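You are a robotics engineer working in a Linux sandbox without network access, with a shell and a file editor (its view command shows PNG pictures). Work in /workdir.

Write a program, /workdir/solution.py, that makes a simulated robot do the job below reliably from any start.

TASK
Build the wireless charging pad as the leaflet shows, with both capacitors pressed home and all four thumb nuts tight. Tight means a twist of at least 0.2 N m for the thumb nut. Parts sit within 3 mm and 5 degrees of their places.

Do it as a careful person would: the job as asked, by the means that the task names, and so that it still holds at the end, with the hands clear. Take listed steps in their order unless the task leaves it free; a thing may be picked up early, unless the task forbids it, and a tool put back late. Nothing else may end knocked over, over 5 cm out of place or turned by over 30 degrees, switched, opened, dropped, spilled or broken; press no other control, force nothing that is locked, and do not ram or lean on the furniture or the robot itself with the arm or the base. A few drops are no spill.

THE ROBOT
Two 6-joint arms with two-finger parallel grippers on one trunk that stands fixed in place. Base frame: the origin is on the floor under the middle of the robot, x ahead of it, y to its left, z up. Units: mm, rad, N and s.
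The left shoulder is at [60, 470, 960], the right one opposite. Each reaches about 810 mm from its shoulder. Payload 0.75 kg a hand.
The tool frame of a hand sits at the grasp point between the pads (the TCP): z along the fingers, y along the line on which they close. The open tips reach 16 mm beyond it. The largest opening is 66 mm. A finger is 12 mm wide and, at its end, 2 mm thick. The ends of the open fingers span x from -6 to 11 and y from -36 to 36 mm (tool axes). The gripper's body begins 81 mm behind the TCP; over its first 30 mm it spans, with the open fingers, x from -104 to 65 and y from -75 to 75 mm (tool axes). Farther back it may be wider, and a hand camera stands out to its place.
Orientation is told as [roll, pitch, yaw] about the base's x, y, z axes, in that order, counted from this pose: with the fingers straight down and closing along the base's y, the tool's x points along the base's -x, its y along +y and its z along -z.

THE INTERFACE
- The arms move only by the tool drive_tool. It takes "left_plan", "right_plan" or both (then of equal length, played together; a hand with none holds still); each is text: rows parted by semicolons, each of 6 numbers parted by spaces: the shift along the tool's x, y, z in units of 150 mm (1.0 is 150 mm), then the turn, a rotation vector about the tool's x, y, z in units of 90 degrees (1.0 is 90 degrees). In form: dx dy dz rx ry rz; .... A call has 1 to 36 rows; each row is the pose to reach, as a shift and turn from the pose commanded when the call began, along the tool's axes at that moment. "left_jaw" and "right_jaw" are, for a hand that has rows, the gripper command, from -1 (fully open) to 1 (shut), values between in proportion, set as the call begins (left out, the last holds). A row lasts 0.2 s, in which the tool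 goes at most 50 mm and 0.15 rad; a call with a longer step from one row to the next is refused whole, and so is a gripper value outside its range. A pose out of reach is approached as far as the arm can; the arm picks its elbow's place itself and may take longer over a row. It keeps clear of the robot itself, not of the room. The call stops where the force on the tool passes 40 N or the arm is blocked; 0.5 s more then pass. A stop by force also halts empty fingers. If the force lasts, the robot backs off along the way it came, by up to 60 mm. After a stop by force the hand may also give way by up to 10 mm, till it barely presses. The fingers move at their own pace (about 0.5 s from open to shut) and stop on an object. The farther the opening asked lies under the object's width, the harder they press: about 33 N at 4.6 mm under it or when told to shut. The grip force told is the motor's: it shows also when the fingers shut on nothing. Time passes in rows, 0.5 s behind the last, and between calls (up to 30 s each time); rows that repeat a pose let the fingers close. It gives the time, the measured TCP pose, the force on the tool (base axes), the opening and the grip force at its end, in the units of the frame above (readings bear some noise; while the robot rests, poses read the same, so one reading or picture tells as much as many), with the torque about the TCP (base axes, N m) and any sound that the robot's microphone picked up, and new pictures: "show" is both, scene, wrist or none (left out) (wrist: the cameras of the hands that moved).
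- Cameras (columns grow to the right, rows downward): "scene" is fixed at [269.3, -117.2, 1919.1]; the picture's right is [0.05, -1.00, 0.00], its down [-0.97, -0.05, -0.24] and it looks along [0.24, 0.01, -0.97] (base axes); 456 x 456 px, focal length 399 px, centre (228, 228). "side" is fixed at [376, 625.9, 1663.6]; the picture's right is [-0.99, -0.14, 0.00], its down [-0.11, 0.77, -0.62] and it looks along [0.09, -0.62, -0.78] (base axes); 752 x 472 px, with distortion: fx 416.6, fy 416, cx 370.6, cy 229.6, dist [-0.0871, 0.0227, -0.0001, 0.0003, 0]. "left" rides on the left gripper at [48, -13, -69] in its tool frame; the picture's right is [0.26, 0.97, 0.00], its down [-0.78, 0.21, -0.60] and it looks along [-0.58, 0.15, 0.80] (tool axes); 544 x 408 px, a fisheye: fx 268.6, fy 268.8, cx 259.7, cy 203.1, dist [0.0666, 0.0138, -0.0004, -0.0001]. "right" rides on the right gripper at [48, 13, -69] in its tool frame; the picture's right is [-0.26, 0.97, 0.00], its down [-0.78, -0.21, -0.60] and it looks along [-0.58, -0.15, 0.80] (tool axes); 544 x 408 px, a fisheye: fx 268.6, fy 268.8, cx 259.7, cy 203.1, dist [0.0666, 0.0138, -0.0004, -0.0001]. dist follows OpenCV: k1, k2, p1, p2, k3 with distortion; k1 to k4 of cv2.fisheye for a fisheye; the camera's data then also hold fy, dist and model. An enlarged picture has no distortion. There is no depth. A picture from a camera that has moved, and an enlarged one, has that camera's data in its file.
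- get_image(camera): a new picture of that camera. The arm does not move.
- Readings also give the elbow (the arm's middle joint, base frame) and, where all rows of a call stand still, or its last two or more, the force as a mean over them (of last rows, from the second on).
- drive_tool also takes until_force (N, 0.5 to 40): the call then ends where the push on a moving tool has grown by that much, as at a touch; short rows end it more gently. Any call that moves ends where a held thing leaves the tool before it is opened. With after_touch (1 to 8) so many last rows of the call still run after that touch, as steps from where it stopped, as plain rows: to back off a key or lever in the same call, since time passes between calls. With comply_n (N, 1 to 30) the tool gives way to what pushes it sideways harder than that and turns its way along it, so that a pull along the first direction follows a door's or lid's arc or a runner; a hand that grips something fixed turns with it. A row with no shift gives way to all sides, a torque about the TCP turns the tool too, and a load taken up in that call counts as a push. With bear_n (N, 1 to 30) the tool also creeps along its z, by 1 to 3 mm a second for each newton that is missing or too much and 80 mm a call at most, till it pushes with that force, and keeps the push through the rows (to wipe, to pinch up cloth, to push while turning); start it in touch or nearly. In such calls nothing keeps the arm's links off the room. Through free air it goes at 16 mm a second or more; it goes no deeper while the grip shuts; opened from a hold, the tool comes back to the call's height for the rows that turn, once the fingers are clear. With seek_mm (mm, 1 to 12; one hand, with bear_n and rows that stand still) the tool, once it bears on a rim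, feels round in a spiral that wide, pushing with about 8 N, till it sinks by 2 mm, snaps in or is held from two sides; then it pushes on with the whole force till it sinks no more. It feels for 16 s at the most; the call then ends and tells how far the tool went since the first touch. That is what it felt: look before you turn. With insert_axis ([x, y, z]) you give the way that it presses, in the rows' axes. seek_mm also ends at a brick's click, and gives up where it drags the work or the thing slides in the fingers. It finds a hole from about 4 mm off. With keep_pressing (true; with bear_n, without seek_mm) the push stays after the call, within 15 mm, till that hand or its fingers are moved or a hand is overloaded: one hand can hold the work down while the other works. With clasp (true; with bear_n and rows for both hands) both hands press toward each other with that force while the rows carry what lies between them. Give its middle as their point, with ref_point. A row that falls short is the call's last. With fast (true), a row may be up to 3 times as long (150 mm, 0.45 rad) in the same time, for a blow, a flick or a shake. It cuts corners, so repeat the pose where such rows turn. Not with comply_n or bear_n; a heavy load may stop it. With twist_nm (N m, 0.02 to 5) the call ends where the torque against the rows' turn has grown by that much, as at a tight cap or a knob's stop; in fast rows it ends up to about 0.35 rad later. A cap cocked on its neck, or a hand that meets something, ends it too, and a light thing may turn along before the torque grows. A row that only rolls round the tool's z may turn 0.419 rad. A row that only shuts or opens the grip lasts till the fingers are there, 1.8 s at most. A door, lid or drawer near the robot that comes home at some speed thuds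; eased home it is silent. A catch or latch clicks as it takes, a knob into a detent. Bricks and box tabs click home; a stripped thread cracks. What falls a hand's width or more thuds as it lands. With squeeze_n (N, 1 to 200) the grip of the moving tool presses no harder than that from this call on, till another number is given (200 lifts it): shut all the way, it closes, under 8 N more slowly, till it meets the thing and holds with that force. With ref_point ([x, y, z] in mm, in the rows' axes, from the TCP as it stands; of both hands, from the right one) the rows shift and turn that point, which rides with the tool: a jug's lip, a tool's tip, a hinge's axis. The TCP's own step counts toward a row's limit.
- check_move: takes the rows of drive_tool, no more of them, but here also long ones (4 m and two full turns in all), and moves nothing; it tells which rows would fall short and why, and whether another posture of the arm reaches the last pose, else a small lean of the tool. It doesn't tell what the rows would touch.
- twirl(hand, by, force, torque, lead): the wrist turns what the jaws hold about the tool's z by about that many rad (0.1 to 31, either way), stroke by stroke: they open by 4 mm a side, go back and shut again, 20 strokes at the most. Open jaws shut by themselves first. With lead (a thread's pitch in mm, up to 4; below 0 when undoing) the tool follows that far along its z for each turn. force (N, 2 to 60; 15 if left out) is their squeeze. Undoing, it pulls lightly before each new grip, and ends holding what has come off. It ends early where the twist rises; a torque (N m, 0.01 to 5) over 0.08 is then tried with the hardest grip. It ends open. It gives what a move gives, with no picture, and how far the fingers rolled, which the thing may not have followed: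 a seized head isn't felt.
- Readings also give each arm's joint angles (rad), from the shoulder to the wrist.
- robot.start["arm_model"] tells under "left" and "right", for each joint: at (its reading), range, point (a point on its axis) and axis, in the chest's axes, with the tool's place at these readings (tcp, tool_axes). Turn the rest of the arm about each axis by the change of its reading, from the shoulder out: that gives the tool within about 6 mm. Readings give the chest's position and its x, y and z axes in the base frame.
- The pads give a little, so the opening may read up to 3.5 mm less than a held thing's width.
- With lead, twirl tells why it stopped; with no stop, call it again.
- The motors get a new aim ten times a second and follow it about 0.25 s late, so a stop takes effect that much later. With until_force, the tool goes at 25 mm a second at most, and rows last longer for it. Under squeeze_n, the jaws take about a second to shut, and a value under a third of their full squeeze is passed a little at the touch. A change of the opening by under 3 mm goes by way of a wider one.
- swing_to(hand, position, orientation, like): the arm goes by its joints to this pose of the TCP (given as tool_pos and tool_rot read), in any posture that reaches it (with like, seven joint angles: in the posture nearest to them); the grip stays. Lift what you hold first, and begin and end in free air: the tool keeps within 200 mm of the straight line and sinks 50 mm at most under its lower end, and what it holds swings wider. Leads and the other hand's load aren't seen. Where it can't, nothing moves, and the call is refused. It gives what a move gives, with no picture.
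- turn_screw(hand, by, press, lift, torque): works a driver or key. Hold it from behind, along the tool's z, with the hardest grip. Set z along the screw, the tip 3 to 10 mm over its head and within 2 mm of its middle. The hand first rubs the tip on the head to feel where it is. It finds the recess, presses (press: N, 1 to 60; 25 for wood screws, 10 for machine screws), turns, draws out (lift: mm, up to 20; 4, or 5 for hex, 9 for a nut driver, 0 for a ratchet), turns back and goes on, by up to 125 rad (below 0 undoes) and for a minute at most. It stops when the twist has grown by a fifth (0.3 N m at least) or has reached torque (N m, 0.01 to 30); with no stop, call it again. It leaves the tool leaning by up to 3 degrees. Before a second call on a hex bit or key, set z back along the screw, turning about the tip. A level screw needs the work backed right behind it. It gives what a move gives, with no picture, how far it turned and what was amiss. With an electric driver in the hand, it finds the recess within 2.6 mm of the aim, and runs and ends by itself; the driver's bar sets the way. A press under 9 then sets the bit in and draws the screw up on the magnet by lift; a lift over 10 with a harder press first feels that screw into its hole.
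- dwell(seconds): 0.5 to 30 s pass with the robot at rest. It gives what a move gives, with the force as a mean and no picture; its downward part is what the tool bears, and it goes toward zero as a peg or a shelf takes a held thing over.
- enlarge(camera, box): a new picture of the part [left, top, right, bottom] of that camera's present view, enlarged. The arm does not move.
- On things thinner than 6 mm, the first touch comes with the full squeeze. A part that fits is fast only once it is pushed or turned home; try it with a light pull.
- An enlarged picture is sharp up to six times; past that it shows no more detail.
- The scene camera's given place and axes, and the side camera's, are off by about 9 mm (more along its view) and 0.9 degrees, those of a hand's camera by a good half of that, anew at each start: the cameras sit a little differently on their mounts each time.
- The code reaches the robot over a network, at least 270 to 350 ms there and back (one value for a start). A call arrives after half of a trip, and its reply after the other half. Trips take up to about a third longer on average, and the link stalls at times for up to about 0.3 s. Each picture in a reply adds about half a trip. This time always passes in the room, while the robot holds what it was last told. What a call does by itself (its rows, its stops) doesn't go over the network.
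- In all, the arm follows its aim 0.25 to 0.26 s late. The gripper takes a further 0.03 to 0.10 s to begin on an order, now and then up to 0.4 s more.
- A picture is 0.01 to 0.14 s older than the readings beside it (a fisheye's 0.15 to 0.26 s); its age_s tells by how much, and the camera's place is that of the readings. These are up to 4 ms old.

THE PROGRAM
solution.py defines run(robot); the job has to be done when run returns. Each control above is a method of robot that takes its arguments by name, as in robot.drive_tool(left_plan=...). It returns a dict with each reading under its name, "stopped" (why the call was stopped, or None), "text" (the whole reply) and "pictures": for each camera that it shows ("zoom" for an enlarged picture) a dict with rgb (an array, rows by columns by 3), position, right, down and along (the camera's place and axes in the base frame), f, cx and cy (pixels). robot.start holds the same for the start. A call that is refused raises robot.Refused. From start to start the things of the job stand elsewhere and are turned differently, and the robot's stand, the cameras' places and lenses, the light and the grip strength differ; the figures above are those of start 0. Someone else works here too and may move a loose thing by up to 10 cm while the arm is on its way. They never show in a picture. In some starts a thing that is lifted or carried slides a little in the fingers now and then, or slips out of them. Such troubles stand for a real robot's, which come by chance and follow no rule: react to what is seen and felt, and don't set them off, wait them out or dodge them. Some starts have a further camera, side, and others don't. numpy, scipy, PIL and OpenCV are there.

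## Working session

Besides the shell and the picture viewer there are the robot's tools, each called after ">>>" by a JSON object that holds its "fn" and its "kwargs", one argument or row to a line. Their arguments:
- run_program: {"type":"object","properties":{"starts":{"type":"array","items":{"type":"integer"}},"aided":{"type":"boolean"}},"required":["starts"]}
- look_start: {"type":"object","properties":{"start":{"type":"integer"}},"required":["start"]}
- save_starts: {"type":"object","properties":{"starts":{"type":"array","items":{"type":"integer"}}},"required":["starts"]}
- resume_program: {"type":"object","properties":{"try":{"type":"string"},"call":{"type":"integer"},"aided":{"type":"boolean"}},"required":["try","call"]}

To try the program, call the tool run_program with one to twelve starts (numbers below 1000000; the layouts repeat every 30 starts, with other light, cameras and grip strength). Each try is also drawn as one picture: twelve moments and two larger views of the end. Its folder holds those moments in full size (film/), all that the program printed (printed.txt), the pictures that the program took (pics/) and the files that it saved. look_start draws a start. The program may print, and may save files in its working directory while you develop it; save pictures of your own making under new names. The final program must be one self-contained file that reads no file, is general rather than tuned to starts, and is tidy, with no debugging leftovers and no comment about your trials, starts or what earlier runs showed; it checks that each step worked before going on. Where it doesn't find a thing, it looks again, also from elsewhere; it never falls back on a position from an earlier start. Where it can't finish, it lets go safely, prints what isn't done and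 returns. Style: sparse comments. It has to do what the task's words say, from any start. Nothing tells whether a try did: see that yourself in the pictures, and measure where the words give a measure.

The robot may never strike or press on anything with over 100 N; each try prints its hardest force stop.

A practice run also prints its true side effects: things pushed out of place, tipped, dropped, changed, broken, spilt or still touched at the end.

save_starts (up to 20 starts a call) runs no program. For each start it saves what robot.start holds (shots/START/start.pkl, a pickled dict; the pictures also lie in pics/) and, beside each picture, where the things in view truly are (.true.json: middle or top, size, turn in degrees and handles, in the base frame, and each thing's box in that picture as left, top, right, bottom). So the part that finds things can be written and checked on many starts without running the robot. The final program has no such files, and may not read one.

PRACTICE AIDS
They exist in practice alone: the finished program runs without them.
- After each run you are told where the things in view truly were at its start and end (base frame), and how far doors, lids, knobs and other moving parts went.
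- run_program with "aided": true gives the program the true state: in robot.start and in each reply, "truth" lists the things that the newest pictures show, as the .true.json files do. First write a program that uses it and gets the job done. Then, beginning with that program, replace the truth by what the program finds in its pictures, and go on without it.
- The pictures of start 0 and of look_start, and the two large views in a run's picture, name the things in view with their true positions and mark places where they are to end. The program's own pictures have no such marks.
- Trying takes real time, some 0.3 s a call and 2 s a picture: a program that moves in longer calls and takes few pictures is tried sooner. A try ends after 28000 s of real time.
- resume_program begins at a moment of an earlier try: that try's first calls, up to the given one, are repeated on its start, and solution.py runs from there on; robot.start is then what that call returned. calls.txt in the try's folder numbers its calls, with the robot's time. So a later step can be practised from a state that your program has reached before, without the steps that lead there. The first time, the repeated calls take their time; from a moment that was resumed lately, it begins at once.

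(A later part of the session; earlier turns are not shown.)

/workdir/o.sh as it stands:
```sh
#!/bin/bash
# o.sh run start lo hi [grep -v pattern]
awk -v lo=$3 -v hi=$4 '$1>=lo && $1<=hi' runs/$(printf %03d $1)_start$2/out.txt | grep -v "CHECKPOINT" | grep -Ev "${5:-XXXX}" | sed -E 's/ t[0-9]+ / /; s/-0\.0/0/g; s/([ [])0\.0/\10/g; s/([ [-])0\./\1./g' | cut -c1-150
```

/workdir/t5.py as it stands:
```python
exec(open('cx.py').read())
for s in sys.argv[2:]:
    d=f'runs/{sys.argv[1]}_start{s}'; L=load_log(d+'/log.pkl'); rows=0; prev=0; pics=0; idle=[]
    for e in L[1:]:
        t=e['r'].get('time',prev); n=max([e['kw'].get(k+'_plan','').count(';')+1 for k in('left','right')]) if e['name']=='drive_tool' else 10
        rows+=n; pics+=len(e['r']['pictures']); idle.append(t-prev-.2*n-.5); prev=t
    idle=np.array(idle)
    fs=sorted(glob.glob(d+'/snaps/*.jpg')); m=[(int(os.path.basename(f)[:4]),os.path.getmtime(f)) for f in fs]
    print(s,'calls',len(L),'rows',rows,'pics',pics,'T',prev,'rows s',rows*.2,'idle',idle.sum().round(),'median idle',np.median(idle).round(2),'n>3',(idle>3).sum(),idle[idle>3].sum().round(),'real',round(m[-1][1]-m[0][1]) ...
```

>>> {"fn": "run_program", "kwargs": {
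  "starts": [3,4,8,10,15,16,19,0,2,7,9,6]
}}

```text
start 3: the program ran to its end; ended at 1824 s after 604 calls; force stops 0; side effects: none; picture: runs/021_start3/film.png
truly, at the start (base frame, mm): pad base middle [446.0, -54.0, 774.0], turned -93.0 degrees; ferrite bar middle [280.0, 403.0, 746.0], turned -79.0 degrees; ferrite bar middle [394.0, 302.0, 751.0], turned -5.0 degrees; ferrite bar middle [623.0, 181.0, 746.0], turned 0.0 degrees; ferrite bar middle [511.0, 381.0, 746.0], turned 162.0 degrees; ferrite bar middle [280.0, -123.0, 746.0], turned 88.0 degrees; ferrite bar middle [325.0, 251.0, 751.0], turned -153.0 degrees; copper coil middle [481.0, 160.0, 757.0], turned -90.0 degrees; clear cover middle [491.0, -325.0, 770.0], turned -90.0 degrees; spacer middle [441.0, -444.0, 765.0], turned -134.0 degrees; spacer middle [309.0, -261.0, 765.0], turned -72.0 degrees; spacer middle [349.0, -256.0, 765.0], turned 2.0 degrees; spacer middle [564.0, -206.0, 765.0], turned 76.0 degrees; film capacitor middle [346.0, 407.0, 758.0], turned 77.0 degrees; film capacitor middle [653.0, 273.0, 758.0], turned 53.0 degrees; thumb nut middle [265.0, -491.0, 747.0], turned -5.0 degrees
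truly, at the end (base frame, mm): pad base middle [414.0, -31.0, 774.0], turned -95.0 degrees; ferrite bar middle [386.0, -75.0, 757.0], turned 85.0 degrees; ferrite bar middle [394.0, 18.0, 757.0], turned -95.0 degrees; ferrite bar middle [428.0, -55.0, 757.0], turned -35.0 degrees; ferrite bar middle [351.0, -2.0, 757.0], turned 144.0 degrees; ferrite bar middle [432.0, -9.0, 757.0], turned 25.0 degrees; ferrite bar middle [347.0, -49.0, 757.0], turned 25.0 degrees; copper coil middle [406.0, -30.0, 775.0], turned -95.0 degrees; clear cover middle [491.0, -325.0, 770.0], turned -90.0 degrees; spacer middle [441.0, -444.0, 765.0], turned -134.0 degrees; spacer middle [309.0, -261.0, 765.0], turned -72.0 degrees; spacer middle [349.0, -256.0, 765.0], turned 2.0 degrees; spacer middle [564.0, -206.0, 765.0], turned 76.0 degrees; film capacitor middle [406.0, 217.0, 763.0], turned 44.0 degrees; film capacitor middle [469.0, 113.0, 763.0], turned 74.0 degrees; thumb nut middle [265.0, -491.0, 747.0], turned -5.0 degrees
Not done: not every capacitor is fitted.

start 4: the program ran to its end; ended at 1773 s after 586 calls; force stops 0; side effects: none; picture: runs/021_start4/film.png
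truly, at the start (base frame, mm): pad base middle [589.0, 78.0, 774.0], turned -88.0 degrees; ferrite bar middle [489.0, 391.0, 751.0], turned 140.0 degrees; ferrite bar middle [704.0, 513.0, 746.0], turned -1.0 degrees; ferrite bar middle [573.0, 538.0, 746.0], turned -68.0 degrees; ferrite bar middle [420.0, 85.0, 746.0], turned 118.0 degrees; ferrite bar middle [476.0, 254.0, 751.0], turned -81.0 degrees; ferrite bar middle [432.0, 178.0, 746.0], turned -152.0 degrees; copper coil middle [631.0, 310.0, 757.0], turned -90.0 degrees; clear cover middle [641.0, -175.0, 770.0], turned -90.0 degrees; spacer middle [422.0, -194.0, 760.0], turned -52.0 degrees; spacer middle [503.0, -234.0, 765.0], turned -102.0 degrees; spacer middle [419.0, -107.0, 760.0], turned 158.0 degrees; spacer middle [396.0, -154.0, 760.0], turned 65.0 degrees; film capacitor middle [470.0, 533.0, 758.0], turned -17.0 degrees; film capacitor middle [568.0, 436.0, 763.0], turned -113.0 degrees; thumb nut middle [424.0, -339.0, 747.0], turned 62.0 degrees
truly, at the end (base frame, mm): pad base middle [482.0, 58.0, 774.0], turned -87.0 degrees; ferrite bar middle [456.0, 103.0, 757.0], turned 93.0 degrees; ferrite bar middle [500.0, 35.0, 757.0], turned -27.0 degrees; ferrite bar middle [498.0, 82.0, 757.0], turned -147.0 degrees; ferrite bar middle [416.0, 78.0, 757.0], turned 152.0 degrees; ferrite bar middle [418.0, 31.0, 757.0], turned -148.0 degrees; ferrite bar middle [460.0, 9.0, 757.0], turned 93.0 degrees; copper coil middle [474.0, 57.0, 775.0], turned -88.0 degrees; clear cover middle [641.0, -175.0, 770.0], turned -90.0 degrees; spacer middle [422.0, -194.0, 760.0], turned -52.0 degrees; spacer middle [503.0, -234.0, 765.0], turned -102.0 degrees; spacer middle [419.0, -107.0, 760.0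], turned 158.0 degrees; spacer middle [396.0, -154.0, 760.0], turned 65.0 degrees; film capacitor middle [470.0, 533.0, 758.0], turned -17.0 degrees; film capacitor middle [533.0, 187.0, 758.0], turned -120.0 degrees; thumb nut middle [424.0, -339.0, 747.0], turned 62.0 degrees
Not done: not every capacitor is fitted.

start 8: the program ran to its end; ended at 1899 s after 643 calls; force stops 0; side effects: none; picture: runs/021_start8/film.png
truly, at the start (base frame, mm): pad base middle [539.0, -17.0, 774.0], turned -94.0 degrees; ferrite bar middle [480.0, 429.0, 746.0], turned 21.0 degrees; ferrite bar middle [447.0, 322.0, 751.0], turned 172.0 degrees; ferrite bar middle [346.0, 322.0, 751.0], turned 103.0 degrees; ferrite bar middle [296.0, 147.0, 746.0], turned 109.0 degrees; ferrite bar middle [376.0, 26.0, 746.0], turned -12.0 degrees; ferrite bar middle [327.0, -96.0, 746.0], turned 168.0 degrees; copper coil middle [531.0, 210.0, 757.0], turned -90.0 degrees; clear cover middle [553.0, -276.0, 770.0], turned -89.0 degrees; spacer middle [373.0, -23.0, 760.0], turned -64.0 degrees; spacer middle [314.0, -419.0, 760.0], turned 42.0 degrees; spacer middle [304.0, -216.0, 760.0], turned 55.0 degrees; spacer middle [468.0, -468.0, 760.0], turned 149.0 degrees; film capacitor middle [725.0, 296.0, 758.0], turned -126.0 degrees; film capacitor middle [681.0, 412.0, 758.0], turned -140.0 degrees; thumb nut middle [315.0, 40.0, 747.0], turned -172.0 degrees
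truly, at the end (base frame, mm): pad base middle [412.0, 3.0, 774.0], turned -95.0 degrees; ferrite bar middle [431.0, 25.0, 757.0], turned -154.0 degrees; ferrite bar middle [346.0, -16.0, 757.0], turned 25.0 degrees; ferrite bar middle [427.0, -22.0, 757.0], turned -35.0 degrees; ferrite bar middle [349.0, 31.0, 757.0], turned 145.0 degrees; ferrite bar middle [392.0, 51.0, 757.0], turned -94.0 degrees; ferrite bar middle [384.0, -42.0, 757.0], turned -94.0 degrees; copper coil middle [404.0, 3.0, 775.0], turned -94.0 degrees; clear cover middle [553.0, -276.0, 770.0], turned -89.0 degrees; spacer middle [377.0, -117.0, 760.0], turned -80.0 degrees; spacer middle [314.0, -419.0, 760.0], turned 42.0 degrees; spacer middle [304.0, -216.0, 760.0], turned 55.0 degrees; spacer middle [468.0, -468.0, 760.0], turned 149.0 degrees; film capacitor middle [413.0, 242.0, 763.0], turned 61.0 degrees; film capacitor middle [681.0, 412.0, 758.0], turned -140.0 degrees; thumb nut middle [373.0, 169.0, 752.0], turned -156.0 degrees
Not done: not every capacitor is fitted.

start 10: the program ran to its end; ended at 1891 s after 632 calls; force stops 0; side effects: none; picture: runs/021_start10/film.png
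truly, at the start (base frame, mm): pad base middle [535.0, 86.0, 774.0], turned -98.0 degrees; ferrite bar middle [459.0, 589.0, 746.0], turned -92.0 degrees; ferrite bar middle [371.0, 167.0, 746.0], turned -134.0 degrees; ferrite bar middle [533.0, 449.0, 751.0], turned 119.0 degrees; ferrite bar middle [474.0, 434.0, 751.0], turned 151.0 degrees; ferrite bar middle [430.0, 292.0, 751.0], turned 0.0 degrees; ferrite bar middle [749.0, 349.0, 746.0], turned -27.0 degrees; copper coil middle [581.0, 310.0, 757.0], turned -90.0 degrees; clear cover middle [591.0, -175.0, 770.0], turned -90.0 degrees; spacer middle [351.0, 119.0, 760.0], turned -15.0 degrees; spacer middle [348.0, -288.0, 760.0], turned -159.0 degrees; spacer middle [453.0, -398.0, 760.0], turned -13.0 degrees; spacer middle [368.0, -219.0, 760.0], turned -113.0 degrees; film capacitor middle [609.0, 528.0, 758.0], turned -56.0 degrees; film capacitor middle [762.0, 425.0, 758.0], turned 53.0 degrees; thumb nut middle [463.0, -324.0, 747.0], turned 80.0 degrees
truly, at the end (base frame, mm): pad base middle [431.0, 55.0, 774.0], turned -93.0 degrees; ferrite bar middle [410.0, 103.0, 757.0], turned 87.0 degrees; ferrite bar middle [368.0, 82.0, 757.0], turned -33.0 degrees; ferrite bar middle [447.0, 30.0, 757.0], turned 147.0 degrees; ferrite bar middle [405.0, 9.0, 757.0], turned 87.0 degrees; ferrite bar middle [365.0, 35.0, 757.0], turned 27.0 degrees; ferrite bar middle [449.0, 77.0, 757.0], turned 27.0 degrees; copper coil middle [423.0, 55.0, 775.0], turned -93.0 degrees; clear cover middle [591.0, -176.0, 770.0], turned -90.0 degrees; spacer middle [411.0, 252.0, 765.0], turned 0.0 degrees; spacer middle [348.0, -288.0, 760.0], turned -159.0 degrees; spacer middle [453.0, -398.0, 760.0], turned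 -13.0 degrees; spacer middle [368.0, -219.0, 760.0], turned -113.0 degrees; film capacitor middle [530.0, 110.0, 770.0], turned -93.0 degrees; film capacitor middle [442.0, 286.0, 755.0], turned 121.0 degrees; thumb nut middle [463.0, -324.0, 747.0], turned 80.0 degrees
Not done: not every capacitor is fitted.

start 15: the program ran to its end; ended at 320 s after 111 calls; force stops 0; side effects: none; picture: runs/021_start15/film.png
truly, at the start (base frame, mm): pad base middle [519.0, 84.0, 774.0], turned 78.0 degrees; ferrite bar middle [727.0, 470.0, 746.0], turned -81.0 degrees; ferrite bar middle [452.0, 429.0, 751.0], turned -133.0 degrees; ferrite bar middle [349.0, 596.0, 746.0], turned 141.0 degrees; ferrite bar middle [300.0, 320.0, 746.0], turned 86.0 degrees; ferrite bar middle [364.0, 410.0, 751.0], turned 106.0 degrees; ferrite bar middle [324.0, 165.0, 746.0], turned 131.0 degrees; copper coil middle [531.0, 310.0, 757.0], turned -90.0 degrees; clear cover middle [541.0, -175.0, 770.0], turned -90.0 degrees; spacer middle [310.0, -136.0, 760.0], turned -172.0 degrees; spacer middle [532.0, -293.0, 765.0], turned -90.0 degrees; spacer middle [309.0, -74.0, 760.0], turned -61.0 degrees; spacer middle [422.0, -217.0, 765.0], turned -134.0 degrees; film capacitor middle [429.0, 535.0, 758.0], turned -68.0 degrees; film capacitor middle [614.0, 516.0, 750.0], turned -23.0 degrees; thumb nut middle [343.0, 14.0, 747.0], turned -64.0 degrees
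truly, at the end (base frame, mm): pad base middle [384.0, 58.0, 774.0], turned 83.0 degrees; ferrite bar middle [727.0, 470.0, 746.0], turned -81.0 degrees; ferrite bar middle [452.0, 429.0, 751.0], turned -133.0 degrees; ferrite bar middle [349.0, 596.0, 746.0], turned 141.0 degrees; ferrite bar middle [300.0, 320.0, 746.0], turned 86.0 degrees; ferrite bar middle [364.0, 410.0, 751.0], turned 106.0 degrees; ferrite bar middle [375.0, 312.0, 751.0], turned 150.0 degrees; copper coil middle [531.0, 310.0, 757.0], turned -90.0 degrees; clear cover middle [541.0, -180.0, 770.0], turned -90.0 degrees; spacer middle [310.0, -136.0, 760.0], turned -172.0 degrees; spacer middle [532.0, -298.0, 765.0], turned -90.0 degrees; spacer middle [309.0, -74.0, 760.0], turned -61.0 degrees; spacer middle [422.0, -222.0, 765.0], turned -134.0 degrees; film capacitor middle [429.0, 535.0, 758.0], turned -68.0 degrees; film capacitor middle [614.0, 516.0, 750.0], turned -23.0 degrees; thumb nut middle [404.0, 264.0, 752.0], turned -35.0 degrees
Not done: the base could not be drawn within reach.

start 16: the program ran to its end; ended at 1784 s after 614 calls; force stops 0; side effects: none; picture: runs/021_start16/film.png
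truly, at the start (base frame, mm): pad base middle [500.0, 90.0, 774.0], turned -90.0 degrees; ferrite bar middle [644.0, 529.0, 746.0], turned 73.0 degrees; ferrite bar middle [689.0, 443.0, 746.0], turned -78.0 degrees; ferrite bar middle [485.0, 452.0, 751.0], turned 78.0 degrees; ferrite bar middle [362.0, 257.0, 751.0], turned -169.0 degrees; ferrite bar middle [474.0, 588.0, 746.0], turned -14.0 degrees; ferrite bar middle [390.0, 421.0, 751.0], turned -87.0 degrees; copper coil middle [531.0, 310.0, 757.0], turned -90.0 degrees; clear cover middle [541.0, -175.0, 770.0], turned -90.0 degrees; spacer middle [326.0, 132.0, 760.0], turned -158.0 degrees; spacer middle [349.0, 85.0, 760.0], turned -98.0 degrees; spacer middle [346.0, -344.0, 748.0], turned 179.0 degrees; spacer middle [320.0, -102.0, 760.0], turned -14.0 degrees; film capacitor middle [570.0, 478.0, 765.0], turned 114.0 degrees; film capacitor middle [339.0, 412.0, 764.0], turned -5.0 degrees; thumb nut middle [403.0, -385.0, 747.0], turned 126.0 degrees
truly, at the end (base frame, mm): pad base middle [408.0, 58.0, 774.0], turned -87.0 degrees; ferrite bar middle [426.0, 35.0, 757.0], turned -27.0 degrees; ferrite bar middle [345.0, 31.0, 757.0], turned 33.0 degrees; ferrite bar middle [343.0, 78.0, 757.0], turned -28.0 degrees; ferrite bar middle [382.0, 104.0, 757.0], turned 93.0 degrees; ferrite bar middle [424.0, 82.0, 757.0], turned 33.0 degrees; ferrite bar middle [387.0, 10.0, 757.0], turned -87.0 degrees; copper coil middle [400.0, 57.0, 775.0], turned -87.0 degrees; clear cover middle [541.0, -175.0, 770.0], turned -90.0 degrees; spacer middle [311.0, 128.0, 771.0], turned -161.0 degrees; spacer middle [451.0, 135.0, 771.0], turned -88.0 degrees; spacer middle [126.0, 172.0, 54.0], turned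 30.0 degrees; spacer middle [458.0, -13.0, 771.0], turned -58.0 degrees; film capacitor middle [501.0, 123.0, 770.0], turned 94.0 degrees; film capacitor middle [507.0, 3.0, 770.0], turned 93.0 degrees; thumb nut middle [403.0, -385.0, 747.0], turned 126.0 degrees
Not done: not every spacer is fitted.

start 19: the program ran to its end; ended at 1880 s after 639 calls; force stops 0; side effects: none; picture: runs/021_start19/film.png
truly, at the start (base frame, mm): pad base middle [502.0, 55.0, 774.0], turned -90.0 degrees; ferrite bar middle [304.0, 318.0, 746.0], turned 111.0 degrees; ferrite bar middle [325.0, 102.0, 746.0], turned 60.0 degrees; ferrite bar middle [445.0, 377.0, 751.0], turned 82.0 degrees; ferrite bar middle [453.0, 495.0, 746.0], turned 71.0 degrees; ferrite bar middle [301.0, -21.0, 746.0], turned -86.0 degrees; ferrite bar middle [374.0, 386.0, 751.0], turned -101.0 degrees; copper coil middle [531.0, 260.0, 757.0], turned -90.0 degrees; clear cover middle [541.0, -225.0, 770.0], turned -90.0 degrees; spacer middle [383.0, -80.0, 760.0], turned 74.0 degrees; spacer middle [295.0, -275.0, 760.0], turned -175.0 degrees; spacer middle [358.0, -221.0, 765.0], turned 156.0 degrees; spacer middle [340.0, -15.0, 760.0], turned -51.0 degrees; film capacitor middle [367.0, 468.0, 750.0], turned 179.0 degrees; film capacitor middle [537.0, 438.0, 764.0], turned 157.0 degrees; thumb nut middle [337.0, 38.0, 747.0], turned 132.0 degrees
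truly, at the end (base frame, mm): pad base middle [415.0, 5.0, 774.0], turned -86.0 degrees; ferrite bar middle [349.0, 24.0, 757.0], turned 153.0 degrees; ferrite bar middle [433.0, -17.0, 757.0], turned -26.0 degrees; ferrite bar middle [352.0, -22.0, 757.0], turned 34.0 degrees; ferrite bar middle [388.0, 50.0, 757.0], turned -86.0 degrees; ferrite bar middle [394.0, -43.0, 757.0], turned -86.0 degrees; ferrite bar middle [430.0, 30.0, 757.0], turned -146.0 degrees; copper coil middle [407.0, 5.0, 775.0], turned -86.0 degrees; clear cover middle [541.0, -225.0, 770.0], turned -90.0 degrees; spacer middle [440.0, -122.0, 765.0], turned 76.0 degrees; spacer middle [295.0, -275.0, 760.0], turned -175.0 degrees; spacer middle [358.0, -221.0, 765.0], turned 156.0 degrees; spacer middle [307.0, -110.0, 760.0], turned -49.0 degrees; film capacitor middle [367.0, 468.0, 750.0], turned 179.0 degrees; film capacitor middle [472.0, 216.0, 763.0], turned 151.0 degrees; thumb nut middle [376.0, 214.0, 752.0], turned 145.0 degrees
Not done: not every capacitor is fitted.

start 0: the program ran to its end; ended at 1406 s after 479 calls; force stops 0; side effects: none; picture: runs/021_start0/film.png
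truly, at the start (base frame, mm): pad base middle [600.0, -60.0, 774.0], turned -90.0 degrees; ferrite bar middle [557.0, 282.0, 751.0], turned 179.0 degrees; ferrite bar middle [474.0, 133.0, 751.0], turned 28.0 degrees; ferrite bar middle [730.0, 383.0, 746.0], turned -82.0 degrees; ferrite bar middle [401.0, 302.0, 746.0], turned -122.0 degrees; ferrite bar middle [573.0, 381.0, 746.0], turned 62.0 degrees; ferrite bar middle [411.0, -14.0, 746.0], turned 66.0 degrees; copper coil middle [637.0, 164.0, 757.0], turned -4.0 degrees; clear cover middle [641.0, -325.0, 770.0], turned -90.0 degrees; spacer middle [433.0, -94.0, 760.0], turned 159.0 degrees; spacer middle [501.0, -393.0, 765.0], turned -157.0 degrees; spacer middle [548.0, -177.0, 760.0], turned 69.0 degrees; spacer middle [533.0, -525.0, 760.0], turned -164.0 degrees; film capacitor middle [493.0, 328.0, 764.0], turned -77.0 degrees; film capacitor middle [648.0, 379.0, 758.0], turned -49.0 degrees; thumb nut middle [527.0, -272.0, 752.0], turned 39.0 degrees
truly, at the end (base frame, mm): pad base middle [485.0, -29.0, 774.0], turned -90.0 degrees; ferrite bar middle [557.0, 282.0, 751.0], turned 179.0 degrees; ferrite bar middle [474.0, 133.0, 751.0], turned 28.0 degrees; ferrite bar middle [730.0, 383.0, 746.0], turned -82.0 degrees; ferrite bar middle [401.0, 302.0, 746.0], turned -122.0 degrees; ferrite bar middle [573.0, 381.0, 746.0], turned 62.0 degrees; ferrite bar middle [479.0, 220.0, 751.0], turned 60.0 degrees; copper coil middle [637.0, 164.0, 757.0], turned -4.0 degrees; clear cover middle [460.0, -28.0, 802.0], turned -91.0 degrees; spacer middle [392.0, 46.0, 771.0], turned 168.0 degrees; spacer middle [531.0, 45.0, 771.0], turned 126.0 degrees; spacer middle [530.0, -103.0, 771.0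], turned 84.0 degrees; spacer middle [391.0, -102.0, 771.0], turned -109.0 degrees; film capacitor middle [493.0, 328.0, 764.0], turned -77.0 degrees; film capacitor middle [648.0, 379.0, 758.0], turned -49.0 degrees; thumb nut middle [391.0, 46.0, 807.0], turned 6.0 degrees

start 2: the program ran to its end; ended at 1148 s after 393 calls; force stops 0; side effects: none; picture: runs/021_start2/film.png
truly, at the start (base frame, mm): pad base middle [500.0, 40.0, 774.0], turned -90.0 degrees; ferrite bar middle [586.0, 156.0, 746.0], turned -173.0 degrees; ferrite bar middle [611.0, 467.0, 746.0], turned -129.0 degrees; ferrite bar middle [352.0, 491.0, 746.0], turned 31.0 degrees; ferrite bar middle [448.0, 374.0, 751.0], turned -50.0 degrees; ferrite bar middle [699.0, 371.0, 746.0], turned 100.0 degrees; ferrite bar middle [307.0, 428.0, 746.0], turned 115.0 degrees; copper coil middle [531.0, 260.0, 757.0], turned -90.0 degrees; clear cover middle [541.0, -225.0, 770.0], turned -90.0 degrees; spacer middle [571.0, -403.0, 760.0], turned 76.0 degrees; spacer middle [601.0, -107.0, 765.0], turned 134.0 degrees; spacer middle [355.0, 102.0, 760.0], turned 174.0 degrees; spacer middle [494.0, -368.0, 760.0], turned -3.0 degrees; film capacitor middle [360.0, 354.0, 763.0], turned -44.0 degrees; film capacitor middle [525.0, 514.0, 758.0], turned -32.0 degrees; thumb nut middle [320.0, -15.0, 747.0], turned -109.0 degrees
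truly, at the end (base frame, mm): pad base middle [410.0, 11.0, 774.0], turned -88.0 degrees; ferrite bar middle [586.0, 156.0, 746.0], turned -173.0 degrees; ferrite bar middle [611.0, 467.0, 746.0], turned -129.0 degrees; ferrite bar middle [352.0, 491.0, 746.0], turned 31.0 degrees; ferrite bar middle [448.0, 374.0, 751.0], turned -50.0 degrees; ferrite bar middle [699.0, 371.0, 746.0], turned 100.0 degrees; ferrite bar middle [307.0, 428.0, 746.0], turned 115.0 degrees; copper coil middle [531.0, 260.0, 757.0], turned -90.0 degrees; clear cover middle [385.0, 10.0, 802.0], turned -89.0 degrees; spacer middle [458.0, -61.0, 771.0], turned 111.0 degrees; spacer middle [314.0, 82.0, 771.0], turned 166.0 degrees; spacer middle [453.0, 87.0, 771.0], turned -173.0 degrees; spacer middle [319.0, -66.0, 771.0], turned 47.0 degrees; film capacitor middle [360.0, 354.0, 763.0], turned -44.0 degrees; film capacitor middle [525.0, 514.0, 758.0], turned -32.0 degrees; thumb nut middle [313.0, 82.0, 807.0], turned 43.0 degrees

start 7: the program ran to its end; ended at 1651 s after 514 calls; force stops 0; side effects: none; picture: runs/021_start7/film.png
truly, at the start (base frame, mm): pad base middle [477.0, -6.0, 774.0], turned -89.0 degrees; ferrite bar middle [304.0, 290.0, 746.0], turned 92.0 degrees; ferrite bar middle [392.0, 461.0, 746.0], turned 126.0 degrees; ferrite bar middle [401.0, 251.0, 751.0], turned 147.0 degrees; ferrite bar middle [584.0, 429.0, 746.0], turned 18.0 degrees; ferrite bar middle [399.0, 337.0, 751.0], turned 176.0 degrees; ferrite bar middle [391.0, 191.0, 751.0], turned 140.0 degrees; copper coil middle [531.0, 210.0, 757.0], turned -90.0 degrees; clear cover middle [541.0, -275.0, 770.0], turned -90.0 degrees; spacer middle [540.0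, -473.0, 760.0], turned -139.0 degrees; spacer middle [450.0, -128.0, 760.0], turned 120.0 degrees; spacer middle [317.0, -391.0, 760.0], turned 117.0 degrees; spacer middle [297.0, -318.0, 760.0], turned -165.0 degrees; film capacitor middle [671.0, 290.0, 758.0], turned 109.0 degrees; film capacitor middle [496.0, 368.0, 764.0], turned -17.0 degrees; thumb nut middle [303.0, -219.0, 747.0], turned -121.0 degrees
truly, at the end (base frame, mm): pad base middle [406.0, -14.0, 774.0], turned -97.0 degrees; ferrite bar middle [304.0, 290.0, 746.0], turned 92.0 degrees; ferrite bar middle [392.0, 461.0, 746.0], turned 126.0 degrees; ferrite bar middle [401.0, 251.0, 751.0], turned 147.0 degrees; ferrite bar middle [584.0, 429.0, 746.0], turned 18.0 degrees; ferrite bar middle [399.0, 337.0, 751.0], turned 176.0 degrees; ferrite bar middle [391.0, 191.0, 751.0], turned 140.0 degrees; copper coil middle [531.0, 210.0, 757.0], turned -90.0 degrees; clear cover middle [382.0, -11.0, 802.0], turned -98.0 degrees; spacer middle [322.0, 71.0, 771.0], turned -88.0 degrees; spacer middle [461.0, 54.0, 771.0], turned 38.0 degrees; spacer middle [304.0, -75.0, 771.0], turned 155.0 degrees; spacer middle [443.0, -93.0, 771.0], turned 159.0 degrees; film capacitor middle [671.0, 290.0, 758.0], turned 109.0 degrees; film capacitor middle [496.0, 368.0, 764.0], turned -17.0 degrees; thumb nut middle [303.0, -76.0, 802.0], turned -157.0 degrees

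start 9: the program ran to its end; ended at 1411 s after 468 calls; force stops 0; side effects: none; picture: runs/021_start9/film.png
truly, at the start (base frame, mm): pad base middle [492.0, -50.0, 774.0], turned -94.0 degrees; ferrite bar middle [473.0, 387.0, 746.0], turned 178.0 degrees; ferrite bar middle [668.0, 305.0, 746.0], turned 24.0 degrees; ferrite bar middle [383.0, 146.0, 751.0], turned -178.0 degrees; ferrite bar middle [302.0, 268.0, 746.0], turned 51.0 degrees; ferrite bar middle [333.0, -117.0, 746.0], turned 76.0 degrees; ferrite bar middle [402.0, 233.0, 751.0], turned 88.0 degrees; copper coil middle [531.0, 160.0, 757.0], turned -90.0 degrees; clear cover middle [541.0, -325.0, 770.0], turned -90.0 degrees; spacer middle [299.0, 1.0, 760.0], turned 31.0 degrees; spacer middle [354.0, -424.0, 765.0], turned -161.0 degrees; spacer middle [472.0, -488.0, 760.0], turned 39.0 degrees; spacer middle [395.0, -571.0, 760.0], turned 32.0 degrees; film capacitor middle [672.0, 194.0, 750.0], turned 38.0 degrees; film capacitor middle [444.0, 425.0, 758.0], turned -179.0 degrees; thumb nut middle [413.0, -213.0, 752.0], turned -127.0 degrees
truly, at the end (base frame, mm): pad base middle [416.0, -33.0, 774.0], turned -94.0 degrees; ferrite bar middle [473.0, 387.0, 746.0], turned 178.0 degrees; ferrite bar middle [668.0, 305.0, 746.0], turned 24.0 degrees; ferrite bar middle [383.0, 146.0, 751.0], turned -178.0 degrees; ferrite bar middle [302.0, 268.0, 746.0], turned 51.0 degrees; ferrite bar middle [307.0, -169.0, 746.0], turned 45.0 degrees; ferrite bar middle [402.0, 233.0, 751.0], turned 88.0 degrees; copper coil middle [531.0, 160.0, 757.0], turned -90.0 degrees; clear cover middle [391.0, -31.0, 802.0], turned -94.0 degrees; spacer middle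 [467.0, 37.0, 771.0], turned 42.0 degrees; spacer middle [456.0, -109.0, 771.0], turned -126.0 degrees; spacer middle [327.0, 48.0, 771.0], turned 99.0 degrees; spacer middle [316.0, -100.0, 771.0], turned 97.0 degrees; film capacitor middle [672.0, 194.0, 750.0], turned 38.0 degrees; film capacitor middle [444.0, 425.0, 758.0], turned -179.0 degrees; thumb nut middle [457.0, -110.0, 807.0], turned -22.0 degrees

start 6: the program ran to its end; ended at 1803 s after 571 calls; force stops 0; side effects: none; picture: runs/021_start6/film.png
truly, at the start (base frame, mm): pad base middle [600.0, 40.0, 774.0], turned -90.0 degrees; ferrite bar middle [753.0, 482.0, 746.0], turned 117.0 degrees; ferrite bar middle [764.0, 341.0, 746.0], turned -76.0 degrees; ferrite bar middle [402.0, 300.0, 746.0], turned -53.0 degrees; ferrite bar middle [468.0, 210.0, 751.0], turned -90.0 degrees; ferrite bar middle [448.0, 498.0, 746.0], turned -11.0 degrees; ferrite bar middle [447.0, 93.0, 746.0], turned -124.0 degrees; copper coil middle [631.0, 260.0, 757.0], turned -90.0 degrees; clear cover middle [648.0, -235.0, 770.0], turned -88.0 degrees; spacer middle [403.0, -333.0, 760.0], turned -108.0 degrees; spacer middle [446.0, -63.0, 760.0], turned 36.0 degrees; spacer middle [426.0, 33.0, 760.0], turned -165.0 degrees; spacer middle [462.0, -144.0, 765.0], turned 74.0 degrees; film capacitor middle [390.0, 452.0, 750.0], turned 74.0 degrees; film capacitor middle [500.0, 413.0, 763.0], turned -18.0 degrees; thumb nut middle [404.0, -37.0, 747.0], turned 93.0 degrees
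truly, at the end (base frame, mm): pad base middle [480.0, 1.0, 774.0], turned -86.0 degrees; ferrite bar middle [753.0, 482.0, 746.0], turned 117.0 degrees; ferrite bar middle [764.0, 341.0, 746.0], turned -76.0 degrees; ferrite bar middle [402.0, 300.0, 746.0], turned -53.0 degrees; ferrite bar middle [520.0, 329.0, 751.0], turned -15.0 degrees; ferrite bar middle [448.0, 498.0, 746.0], turned -11.0 degrees; ferrite bar middle [472.0, 282.0, 751.0], turned -120.0 degrees; copper coil middle [631.0, 260.0, 757.0], turned -90.0 degrees; clear cover middle [456.0, 0.0, 802.0], turned -87.0 degrees; spacer middle [390.0, -78.0, 771.0], turned -84.0 degrees; spacer middle [381.0, 69.0, 771.0], turned 53.0 degrees; spacer middle [522.0, 78.0, 771.0], turned -163.0 degrees; spacer middle [530.0, -69.0, 771.0], turned 76.0 degrees; film capacitor middle [390.0, 452.0, 750.0], turned 74.0 degrees; film capacitor middle [500.0, 413.0, 763.0], turned -18.0 degrees; thumb nut middle [381.0, 69.0, 802.0], turned 99.0 degrees
Not done: not every thumb nut is fitted.
```

```bash
cd /workdir; for s in 0 2 7 9 6; do echo "== $s"; grep -E " tighten | nut [0-9.]+ |inspect thumb|TROUBLE|HEARD" runs/021_start$s/out.txt | sed -E 's/ t[0-9]+ / /' | awk '$2=="nut"{gsub(/[\[\]]/,""); printf " %s(%s)",$7,$3; next} {printf "\n%s",$0}' | cut -c1-220; echo; done
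```

```text
== 0

33 refit thumb nut 0.26 201 True [-3.9 -5.5 0.0 0.0 -0.0 -0.0]
61 refit thumb nut 0.72 202 True [-1.0 0.2 0.2 -0.0 -0.1 -0.0]
71 refit thumb nut 0.66 202 True [0.6 -0.1 0.1 0.0 -0.0 0.0]
227 refit thumb nut 0.84 179 True [0.5 1.4 0.3 -0.1 0.0 -0.0]
242 inspect thumb nut 0.80 412 [-0.0 -0.1 6.4 2.3 -0.6 0.0]
242 tighten right 25 lean 0 5.1(0.71) 5.7(0.57)
271 inspect thumb nut 0.81 411 [-0.1 -0.2 5.4 1.4 -2.5 0.0]
272 refit thumb nut 0.76 208 True [-0.5 -0.3 0.2 0.0 -0.1 -0.0]
288 inspect thumb nut 0.81 416 [0.1 0.2 6.2 0.0 -1.0 -0.0]
288 tighten right 18 lean 15 5.9(0.80) 5.5(0.76) 4.4(0.77) 3.4(0.82) 2.4(0.80) 1.3(0.77) 0.1(0.74)
351 inspect thumb nut 0.84 414 [0.3 -0.2 -0.3 -0.1 -2.1 -0.0]
352 refit thumb nut 0.85 208 True [-0.6 -0.0 0.3 0.1 -0.1 -0.0]
368 inspect thumb nut 0.87 416 [-0.2 0.3 6.2 1.3 -0.3 0.0]
368 tighten left 25 lean 0 6.6(0.73) 6.0(0.58)
400 inspect thumb nut 0.73 405 [-0.1 0.4 4.9 0.1 -1.7 0.0]
402 refit thumb nut 0.78 174 True [0.0 0.9 0.2 -0.1 0.0 -0.0]
420 inspect thumb nut 0.83 380 [0.1 0.3 5.9 2.2 -0.2 0.0]
420 tighten left 14 lean 33 6.1(0.76) 5.8(0.72) 5.0(0.74) 4.1(0.74) 3.3(0.70) 2.5(0.72)
478 inspect thumb nut 0.82 416 [0.1 0.2 1.8 -0.6 -0.3 -0.0]

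== 2

33 refit thumb nut 0.81 204 True [-0.1 -0.2 0.4 0.0 -0.1 -0.0]
43 refit thumb nut 0.79 204 True [-0.7 0.4 0.2 0.0 -0.1 0.0]
178 refit thumb nut 0.73 204 True [-0.9 -0.2 0.2 0.0 -0.0 -0.0]
194 inspect thumb nut 0.83 412 [-0.2 0.4 6.5 1.9 0.2 0.0]
194 tighten right 25 lean 0 5.5(0.74) 5.8(0.67)
223 inspect thumb nut 0.83 405 [-0.2 -0.0 5.7 2.8 -0.2 0.0]
224 refit thumb nut 0.72 206 True [-0.2 -0.2 0.3 0.0 -0.1 -0.0]
237 inspect thumb nut 0.79 415 [0.1 -0.2 6.1 1.5 -0.1 0.0]
237 tighten right 25 lean 3 5.2(0.79) 5.4(0.66)
270 inspect thumb nut 0.81 415 [-0.2 -0.2 4.6 1.6 -0.3 0.0]
271 refit thumb nut 0.79 208 True [0.1 -0.4 0.4 0.1 -0.0 0.0]
285 inspect thumb nut 0.85 416 [-0.1 0.1 6.1 1.9 0.2 0.0]
285 tighten left 25 lean 0 6.7(0.72) 5.9(0.61)
315 inspect thumb nut 0.76 412 [-0.1 0.4 6.3 -0.3 -1.5 -0.0]
317 refit thumb nut 0.89 208 True [-0.4 -0.7 0.6 0.1 0.1 0.0]
331 inspect thumb nut 0.85 416 [-0.4 -0.4 6.6 1.2 -0.5 0.0]
331 tighten left 25 lean 0 6.7(0.77) 5.7(0.74) 4.3(0.70) 2.8(0.70) 1.2(0.67)
360 TROUBLE the left arm was stopped: stopped in row 30 (left hand): the held thing left the tool; the commanded pose is now the measured one
363 tighten left 25 lean 0 0.6(0.71) 0.1(0.68)
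392 inspect thumb nut 0.80 412 [0.2 0.2 0.1 -0.5 -0.3 -0.0]

== 7

33 refit thumb nut 0.74 204 True [-0.2 0.3 0.3 0.0 -0.1 -0.0]
44 refit thumb nut 0.78 203 True [-0.6 -0.1 0.2 0.0 -0.1 0.0]
204 refit thumb nut 0.68 203 True [-0.5 0.4 0.1 -0.0 -0.1 -0.0]
218 inspect thumb nut 0.70 408 [0.0 -0.1 7.0 0.4 -0.8 -0.0]
218 tighten right 25 lean 0 5.0(0.54) 4.9(0.45) 3.6(0.45) 1.6(0.49) 1.8(0.42) 0.8(0.46)
271 inspect thumb nut 0.82 412 [0.3 -0.3 -0.3 1.9 -1.9 0.0]
272 refit thumb nut 0.67 208 True [-0.7 0.5 0.1 -0.0 -0.0 0.0]
299 inspect thumb nut 0.61 412 [-0.1 -0.6 6.2 0.1 -2.1 -0.0]
299 tighten right 25 lean 0 6.3(0.61) 6.1(0.69) 4.7(0.69) 3.1(0.72) 1.2(0.72) -0.1(0.72)
329 TROUBLE the right arm was stopped: stopped in row 24 (right hand): the held thing left the tool; the commanded pose is now the measured one
332 tighten right 25 lean 0 7.4(0.28)
336 TROUBLE the right arm was stopped: stopped in row 17 (right hand): the held thing left the tool; the commanded pose is now the measured one
339 tighten right 25 lean 0 6.9(0.25)
343 TROUBLE the right arm was stopped: stopped in row 19 (right hand): the held thing left the tool; the commanded pose is now the measured one
346 tighten right 25 lean 0 5.9(0.29) 6.0(0.23)
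378 inspect thumb nut 0.80 407 [-0.2 -0.1 -0.0 1.4 -0.8 0.0]
379 refit thumb nut 0.78 206 True [-0.1 -0.3 0.3 0.1 -0.1 -0.0]
393 inspect thumb nut 0.73 416 [-0.3 -0.2 6.9 0.8 -0.3 -0.0]
393 tighten left 25 lean 0 6.3(0.71) 5.7(0.61) 4.3(0.61) 2.9(0.61) 1.1(0.63)
443 inspect thumb nut 0.80 412 [-0.2 0.5 1.1 -0.5 0.4 0.0]
445 refit thumb nut 0.73 142 True [-0.2 0.5 0.2 -0.0 0.0 -0.0]
459 inspect thumb nut 0.71 366 [0.2 0.2 5.7 1.9 0.7 0.0]
459 tighten left 25 lean 3 6.2(0.76) 5.6(0.70) 4.1(0.66) 2.5(0.65) 1.1(0.69)
513 inspect thumb nut 0.79 410 [0.0 0.3 0.3 0.3 -1.2 0.0]

== 9

226 refit thumb nut 0.78 204 True [-0.1 0.2 0.3 0.0 -0.1 -0.0]
239 inspect thumb nut 0.83 408 [0.3 0.0 5.9 2.9 -0.0 0.0]
239 tighten right 25 lean 0 4.8(0.76) 5.1(0.69)
268 inspect thumb nut 0.79 405 [0.2 -0.1 5.3 1.2 -1.3 0.0]
269 refit thumb nut 0.70 202 True [0.4 -0.0 0.2 -0.0 -0.0 0.0]
284 inspect thumb nut 0.78 408 [-0.2 -0.5 6.5 1.7 0.3 0.0]
284 tighten right 25 lean 0 4.5(0.46) 5.4(0.52)
313 inspect thumb nut 0.86 410 [-0.0 -0.2 5.6 1.8 -0.8 0.0]
314 refit thumb nut 0.76 204 True [0.1 0.2 0.3 0.0 -0.0 -0.0]
331 inspect thumb nut 0.80 413 [0.1 0.4 6.4 1.9 0.3 0.0]
331 tighten left 25 lean 0 6.9(0.79) 5.9(0.64) 4.4(0.68) 2.8(0.70) 1.4(0.71) 0.1(0.68)
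385 inspect thumb nut 0.77 410 [0.1 -0.1 -0.2 -1.6 -0.4 -0.0]
387 refit thumb nut 0.88 154 True [-0.5 -0.1 0.3 -0.1 -0.0 -0.0]
401 inspect thumb nut 0.83 370 [0.2 0.2 6.0 2.2 1.4 0.0]
401 tighten left 18 lean 18 6.4(0.77) 5.8(0.81) 4.7(0.83) 3.6(0.82) 2.7(0.84) 1.7(0.86) 0.7(0.79) -0.0(0.79)
467 inspect thumb nut 0.81 416 [0.1 0.2 0.1 -0.6 -1.0 -0.0]

== 6

33 refit thumb nut 0.76 206 True [-0.2 0.1 0.2 0.0 -0.1 -0.0]
43 refit thumb nut 0.70 204 True [0.9 0.4 0.1 0.0 -0.0 -0.0]
212 refit thumb nut 0.73 207 True [-0.3 0.6 0.1 0.0 -0.1 -0.0]
227 inspect thumb nut 0.84 412 [0.1 -0.5 6.6 1.8 0.8 0.0]
227 tighten right 25 lean 0 3.9(0.60) 5.8(0.66)
258 inspect thumb nut 0.85 410 [0.1 -0.0 5.1 2.0 -2.0 0.0]
259 refit thumb nut 0.83 208 True [-0.8 -0.1 0.3 0.0 -0.1 -0.0]
280 inspect thumb nut 0.88 412 [0.1 0.4 6.0 1.3 0.2 0.0]
280 tighten left 25 lean 0 7.1(0.68) 5.6(0.58) 4.0(0.57) 2.7(0.62) 0.8(0.58) -0.3(0.55)
324 inspect thumb nut 0.79 407 [-0.4 0.5 0.6 2.3 -1.2 0.0]
326 refit thumb nut 0.81 204 True [-0.9 0.5 0.2 -0.0 -0.1 0.0]
342 inspect thumb nut 0.81 416 [0.1 -0.1 5.9 1.5 -0.6 0.0]
342 tighten right 15 lean 24 5.6(0.85) 5.4(0.80) 4.5(0.80) 3.5(0.82) 2.7(0.77) 1.8(0.78) 0.9(0.75) 0.0(0.78)
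411 inspect thumb nut 0.85 416 [0.2 -0.2 0.1 1.6 -0.4 0.0]
414 refit thumb nut 0.50 674 True [0.2 -0.0 0.1 0.0 0.0 0.0]
430 refit thumb nut 0.49 673 True [0.1 0.1 0.1 0.0 0.0 0.0]
446 refit thumb nut 0.50 674 True [-0.2 -0.0 -0.0 0.0 0.0 -0.0]
462 refit thumb nut 0.50 674 True [0.1 0.0 -0.0 0.0 0.0 0.0]
478 refit thumb nut 0.50 674 True [-0.1 -0.1 0.0 0.0 0.0 -0.0]
494 refit thumb nut 0.52 674 True [0.3 0.2 -0.0 0.0 0.0 0.0]
510 refit thumb nut 0.52 674 True [-0.1 0.0 0.0 0.0 0.0 0.0]
526 refit thumb nut 0.49 675 True [0.0 0.1 -0.0 0.0 0.0 0.0]
542 refit thumb nut 0.54 674 True [-0.2 -0.3 0.1 0.0 0.0 0.0]
558 refit thumb nut 0.52 674 True [0.0 0.1 0.0 0.0 0.0 -0.0]
```

```bash
cd /workdir; export OMP_NUM_THREADS=1; python3 t5.py 021 0 3 6 8 19 15 | cut -c1-190; ls -la --time-style=full-iso runs/021_start{3,6}/{solution.py,out.txt,film.png} | awk '{print $7,$9}'; ./o.sh 21 0 242 271 'home|CHECK|base' | sed -E 's/lag \[[^]]* ([^] ]*)\]/lag5 \1/' | head -32; ./o.sh 21 0 322 351 'home|CHECK|base|back' | sed -E 's/lag \[[^]]* ([^] ]*)\]/lag5 \1/'
```

```text
0 calls 480 rows 4577 pics 164 T 1406.2 rows s 915.4000000000001 idle 251.0 median idle 0.4 n>3 1 11.0 real 3221 robot 1279 first 180
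3 calls 605 rows 5821 pics 371 T 1823.5 rows s 1164.2 idle 357.0 median idle 0.6 n>3 1 11.0 real 4209 robot 1698 first 181
6 calls 572 rows 6024 pics 216 T 1802.8 rows s 1204.8 idle 312.0 median idle 0.5 n>3 1 8.0 real 3655 robot 1676 first 175
8 calls 644 rows 6188 pics 372 T 1898.8 rows s 1237.6000000000001 idle 340.0 median idle 0.5 n>3 1 10.0 real 4289 robot 1775 first 176
19 calls 640 rows 6043 pics 370 T 1880.1 rows s 1208.6000000000001 idle 352.0 median idle 0.5 n>3 1 11.0 real 3981 robot 1756 first 174
15 calls 112 rows 986 pics 46 T 320.3 rows s 197.20000000000002 idle 68.0 median idle 0.5 n>3 1 10.0 real 391 robot 193 first 166
00:00:00.000000000 runs/021_start3/film.png
22:34:33.097513888 runs/021_start3/out.txt
21:21:19.432957848 runs/021_start3/solution.py
00:00:00.000000000 runs/021_start6/film.png
22:24:33.549491975 runs/021_start6/out.txt
21:20:37.323077828 runs/021_start6/solution.py
242 inspect thumb nut .80 412 [0 -.1 6.4 2.3 -.6 0]
242 tighten right 25 lean 0
243 nut .71 204 [0 0 5.1 0 0 0]
245 reached [-.8 .4 -1.2 .2 0 -.2]
246 turned [-1.1 .2 -1.3 -.3 .1 .2] lag5 4.6 M [-15.0 6.0 14.0] F [4.4 6.3 -1.5] twist .14 w 23.8 g 12
247 back 0 [.5 .3 -1.2 -.1 0 -.1]
247 nut .57 204 [0 0 5.7 0 0 0]
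248 shut 23.30 of 24.70 33.60
249 turned [-.5 .5 -1.2 -.1 .1 .1] lag5 5.2 M [-25.0 16.0 13.0] F [4.3 7.0 -.2] twist .13 w 23.3 g 33
250 turned [-.6 .2 -1.1 0 .1 .1] lag5 4.9 M [-1.0 3.0 14.0] F [.6 .3 -6.4] twist .14 w 23.3 g 33
251 turned [-.5 0 -1.0 -.1 0 .1] lag5 5.0 M [-14.0 12.0 11.0] F [.3 1.9 -4.4] twist .11 w 23.3 g 32
252 turned [0 -.5 -.7 -.1 -.1 -.3] lag5 -3.5 M [9.0 8.0 10.0] F [-1.9 -2.8 -4.8] twist .10 w 23.3 g 33
253 turned [-.4 -.1 -.3 0 0 .1] lag5 6.2 M [5.0 -11.0 11.0] F [-4.7 -5.7 .1] twist .11 w 23.3 g 33
254 turned [-.2 -.2 -.3 -.1 .1 0] lag5 4.1 M [0 -7.0 11.0] F [-4.3 -5.1 .6] twist .11 w 23.3 g 33
255 turned [-.1 -.4 -.6 -.2 0 0] lag5 2.0 M [-4.0 7.0 4.0] F [.5 -1.2 -1.1] twist 04 w 23.3 g 33
256 turned [-.1 -.6 -.6 -.2 -.1 .1] lag5 4.3 M [15.0 -15.0 9.0] F [-1.6 -.8 -4.7] twist 09 w 23.3 g 33
257 turned [-.2 -.7 -.4 -.2 0 -.2] lag5 -.4 M [4.0 -5.0 12.0] F [-3.8 -4.3 .8] twist .12 w 23.3 g 33
258 turned [-.3 -.5 -.6 -.2 -.1 0] lag5 2.1 M [6.0 -9.0 12.0] F [-5.3 -5.5 .3] twist .12 w 23.3 g 33
259 turned [-.4 -.4 -.6 -.1 0 -.2] lag5 -.2 M [-2.0 -1.0 8.0] F [-3.5 -4.4 .7] twist 08 w 23.3 g 33
260 turned [-.5 -.3 -.6 -.1 0 -.1] lag5 3.1 M [3.0 -12.0 12.0] F [-5.2 -6.5 1.1] twist .12 w 23.3 g 33
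261 turned [-.5 -.2 -.6 -.1 0 .4] lag5 10.5 M [-2.0 -14.0 12.0] F [-5.5 -7.6 .2] twist .12 w 23.3 g 33
262 turned [-.5 -.2 -.6 -.1 .1 .3] lag5 9.8 M [2.0 -10.0 13.0] F [-6.1 -5.0 -.3] twist .13 w 23.3 g 33
263 turned [-.6 -.2 -.7 -.1 .1 0] lag5 4.7 M [4.0 -6.0 10.0] F [-5.6 -6.3 -.6] twist .10 w 23.3 g 33
264 turned [-.5 -.2 -.5 -.1 0 .1] lag5 5.6 M [0 -6.0 14.0] F [-.9 -.3 -2.4] twist .14 w 23.3 g 34
265 turned [-.4 -.2 -.5 0 0 -.1] lag5 2.3 M [4.0 -7.0 12.0] F [-5.5 -5.9 -.6] twist .12 w 23.3 g 34
266 turned [-.1 -.4 0 -.2 0 0] lag5 3.4 M [7.0 -4.0 8.0] F [-4.9 -6.3 -.2] twist 08 w 23.3 g 33
267 turned [-.5 .7 0 .1 .2 0] lag5 5.5 M [-7.0 -6.0 10.0] F [-1.5 -1.5 -.2] twist .10 w 23.3 g 33
271 inspect thumb nut .81 411 [-.1 -.2 5.4 1.4 -2.5 0]
271 routes thumb nut [.7 2.8 .3]
271 carry thumb nut r(482,-224,752 t0) w25 l15 q1.53 g9 -> r(523,-105,802 t0) w25 l15 q0.93 g9 seat
322 turned [.4 0 1.1 0 -.1 0] lag5 5.2 M [13.0 -4.0 9.0] F [-9.6 -9.1 2.0] twist 05 w 23.8 g 14
323 nut .74 206 [0 0 .1 .1 0 0]
324 turned [0 .5 1.2 .2 -.3 -.1] lag5 -.3 M [-4.0 2.0 8.0] F [-8.4 -8.9 1.9] twist 09 w 24.0 g 16
326 turned [1.9 -.1 1.2 -.1 -.3 .2] lag5 7.3 M [11.0 -1.0 16.0] F [-9.0 -8.1 1.6] twist .13 w 24.2 g 16
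328 shut 23.50 of 24.70 32.70
329 turned [0 1.4 .6 -.1 -.1 .5] lag5 8.6 M [2.0 9.0 26.0] F [9.7 7.0 -1.3] twist .24 w 23.5 g 33
330 turned [.1 1.4 .6 .1 -.1 .3] lag5 9.0 M [0 6.0 31.0] F [9.5 6.6 -.4] twist .29 w 23.5 g 33
331 turned [.1 1.2 .6 .1 -.3 .4] lag5 11.3 M [2.0 2.0 29.0] F [9.4 7.7 -.1] twist .29 w 23.8 g 33
332 turned [-.2 .8 .5 .1 -.4 .4] lag5 11.7 M [3.0 4.0 24.0] F [6.0 5.4 -2.6] twist .23 w 23.8 g 33
333 turned [-.1 .5 .5 .2 -.2 .6] lag5 16.2 M [-1.0 -4.0 23.0] F [10.4 7.5 -1.8] twist .24 w 23.8 g 33
334 turned [0 .9 .5 0 -.2 .5] lag5 11.4 M [-7.0 16.0 24.0] F [9.1 5.9 -.7] twist .20 w 23.8 g 33
335 turned [-.1 .9 .5 0 -.2 .3] lag5 9.4 M [-2.0 0 27.0] F [10.4 6.7 -1.5] twist .27 w 23.8 g 34
336 turned [-.1 1.2 .6 0 -.3 .2] lag5 5.0 M [-3.0 24.0 21.0] F [10.4 5.5 -.9] twist .15 w 23.8 g 33
337 turned [-.1 .9 .5 .1 -.1 -.2] lag5 1.1 M [-4.0 25.0 17.0] F [9.5 7.4 -.8] twist .10 w 23.5 g 33
338 turned [-.1 1.0 .5 .1 -.3 .3] lag5 10.0 M [-2.0 22.0 11.0] F [10.4 6.5 -1.4] twist 05 w 23.5 g 33
339 turned [-.1 1.1 .5 .1 -.4 -.1] lag5 1.8 M [-1.0 29.0 24.0] F [10.7 7.5 -2.0] twist .16 w 23.3 g 33
340 turned [-.2 .8 .4 0 -.1 .5] lag5 13.9 M [-7.0 6.0 27.0] F [10.5 6.4 -1.6] twist .26 w 23.3 g 33
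341 turned [-.1 .9 .4 -.1 -.4 .5] lag5 10.0 M [-4.0 14.0 33.0] F [9.3 6.1 -1.4] twist .30 w 23.3 g 33
342 turned [-.2 .9 .7 -.1 -.5 .8] lag5 15.3 M [-12.0 23.0 38.0] F [9.1 6.0 -.4] twist .33 w 23.5 g 33
343 turned [-.3 .8 .7 -.4 -.2 .7] lag5 9.4 M [-5.0 0 33.0] F [7.2 5.5 -2.7] twist .34 w 23.5 g 33
344 turned [-.4 .5 .7 -.2 -.3 1.0] lag5 20.0 M [-5.0 -19.0 31.0] F [4.4 3.5 -3.8] twist .36 w 23.5 g 33
345 turned [-.4 .7 .6 -.3 -.4 .7] lag5 11.3 M [3.0 -13.0 29.0] F [5.7 3.4 -3.2] twist .32 w 23.5 g 33
346 turned [-.4 .7 .6 -.1 -.3 .6] lag5 13.9 M [-10.0 5.0 30.0] F [9.2 6.1 -.2] twist .30 w 23.8 g 33
347 turned [-.4 .7 .5 -.1 -.4 .4] lag5 7.8 M [-3.0 25.0 32.0] F [8.7 6.3 -.5] twist .27 w 23.8 g 33
351 inspect thumb nut .84 414 [.3 -.2 -.3 -.1 -2.1 0]
351 routes thumb nut [.7 2.8]
351 carry thumb nut r(521,-274,752 t0) w25 l23 q1.57 g9 -> r(388,46,802 t0) w25 l23 q0.97 g9 seat
```

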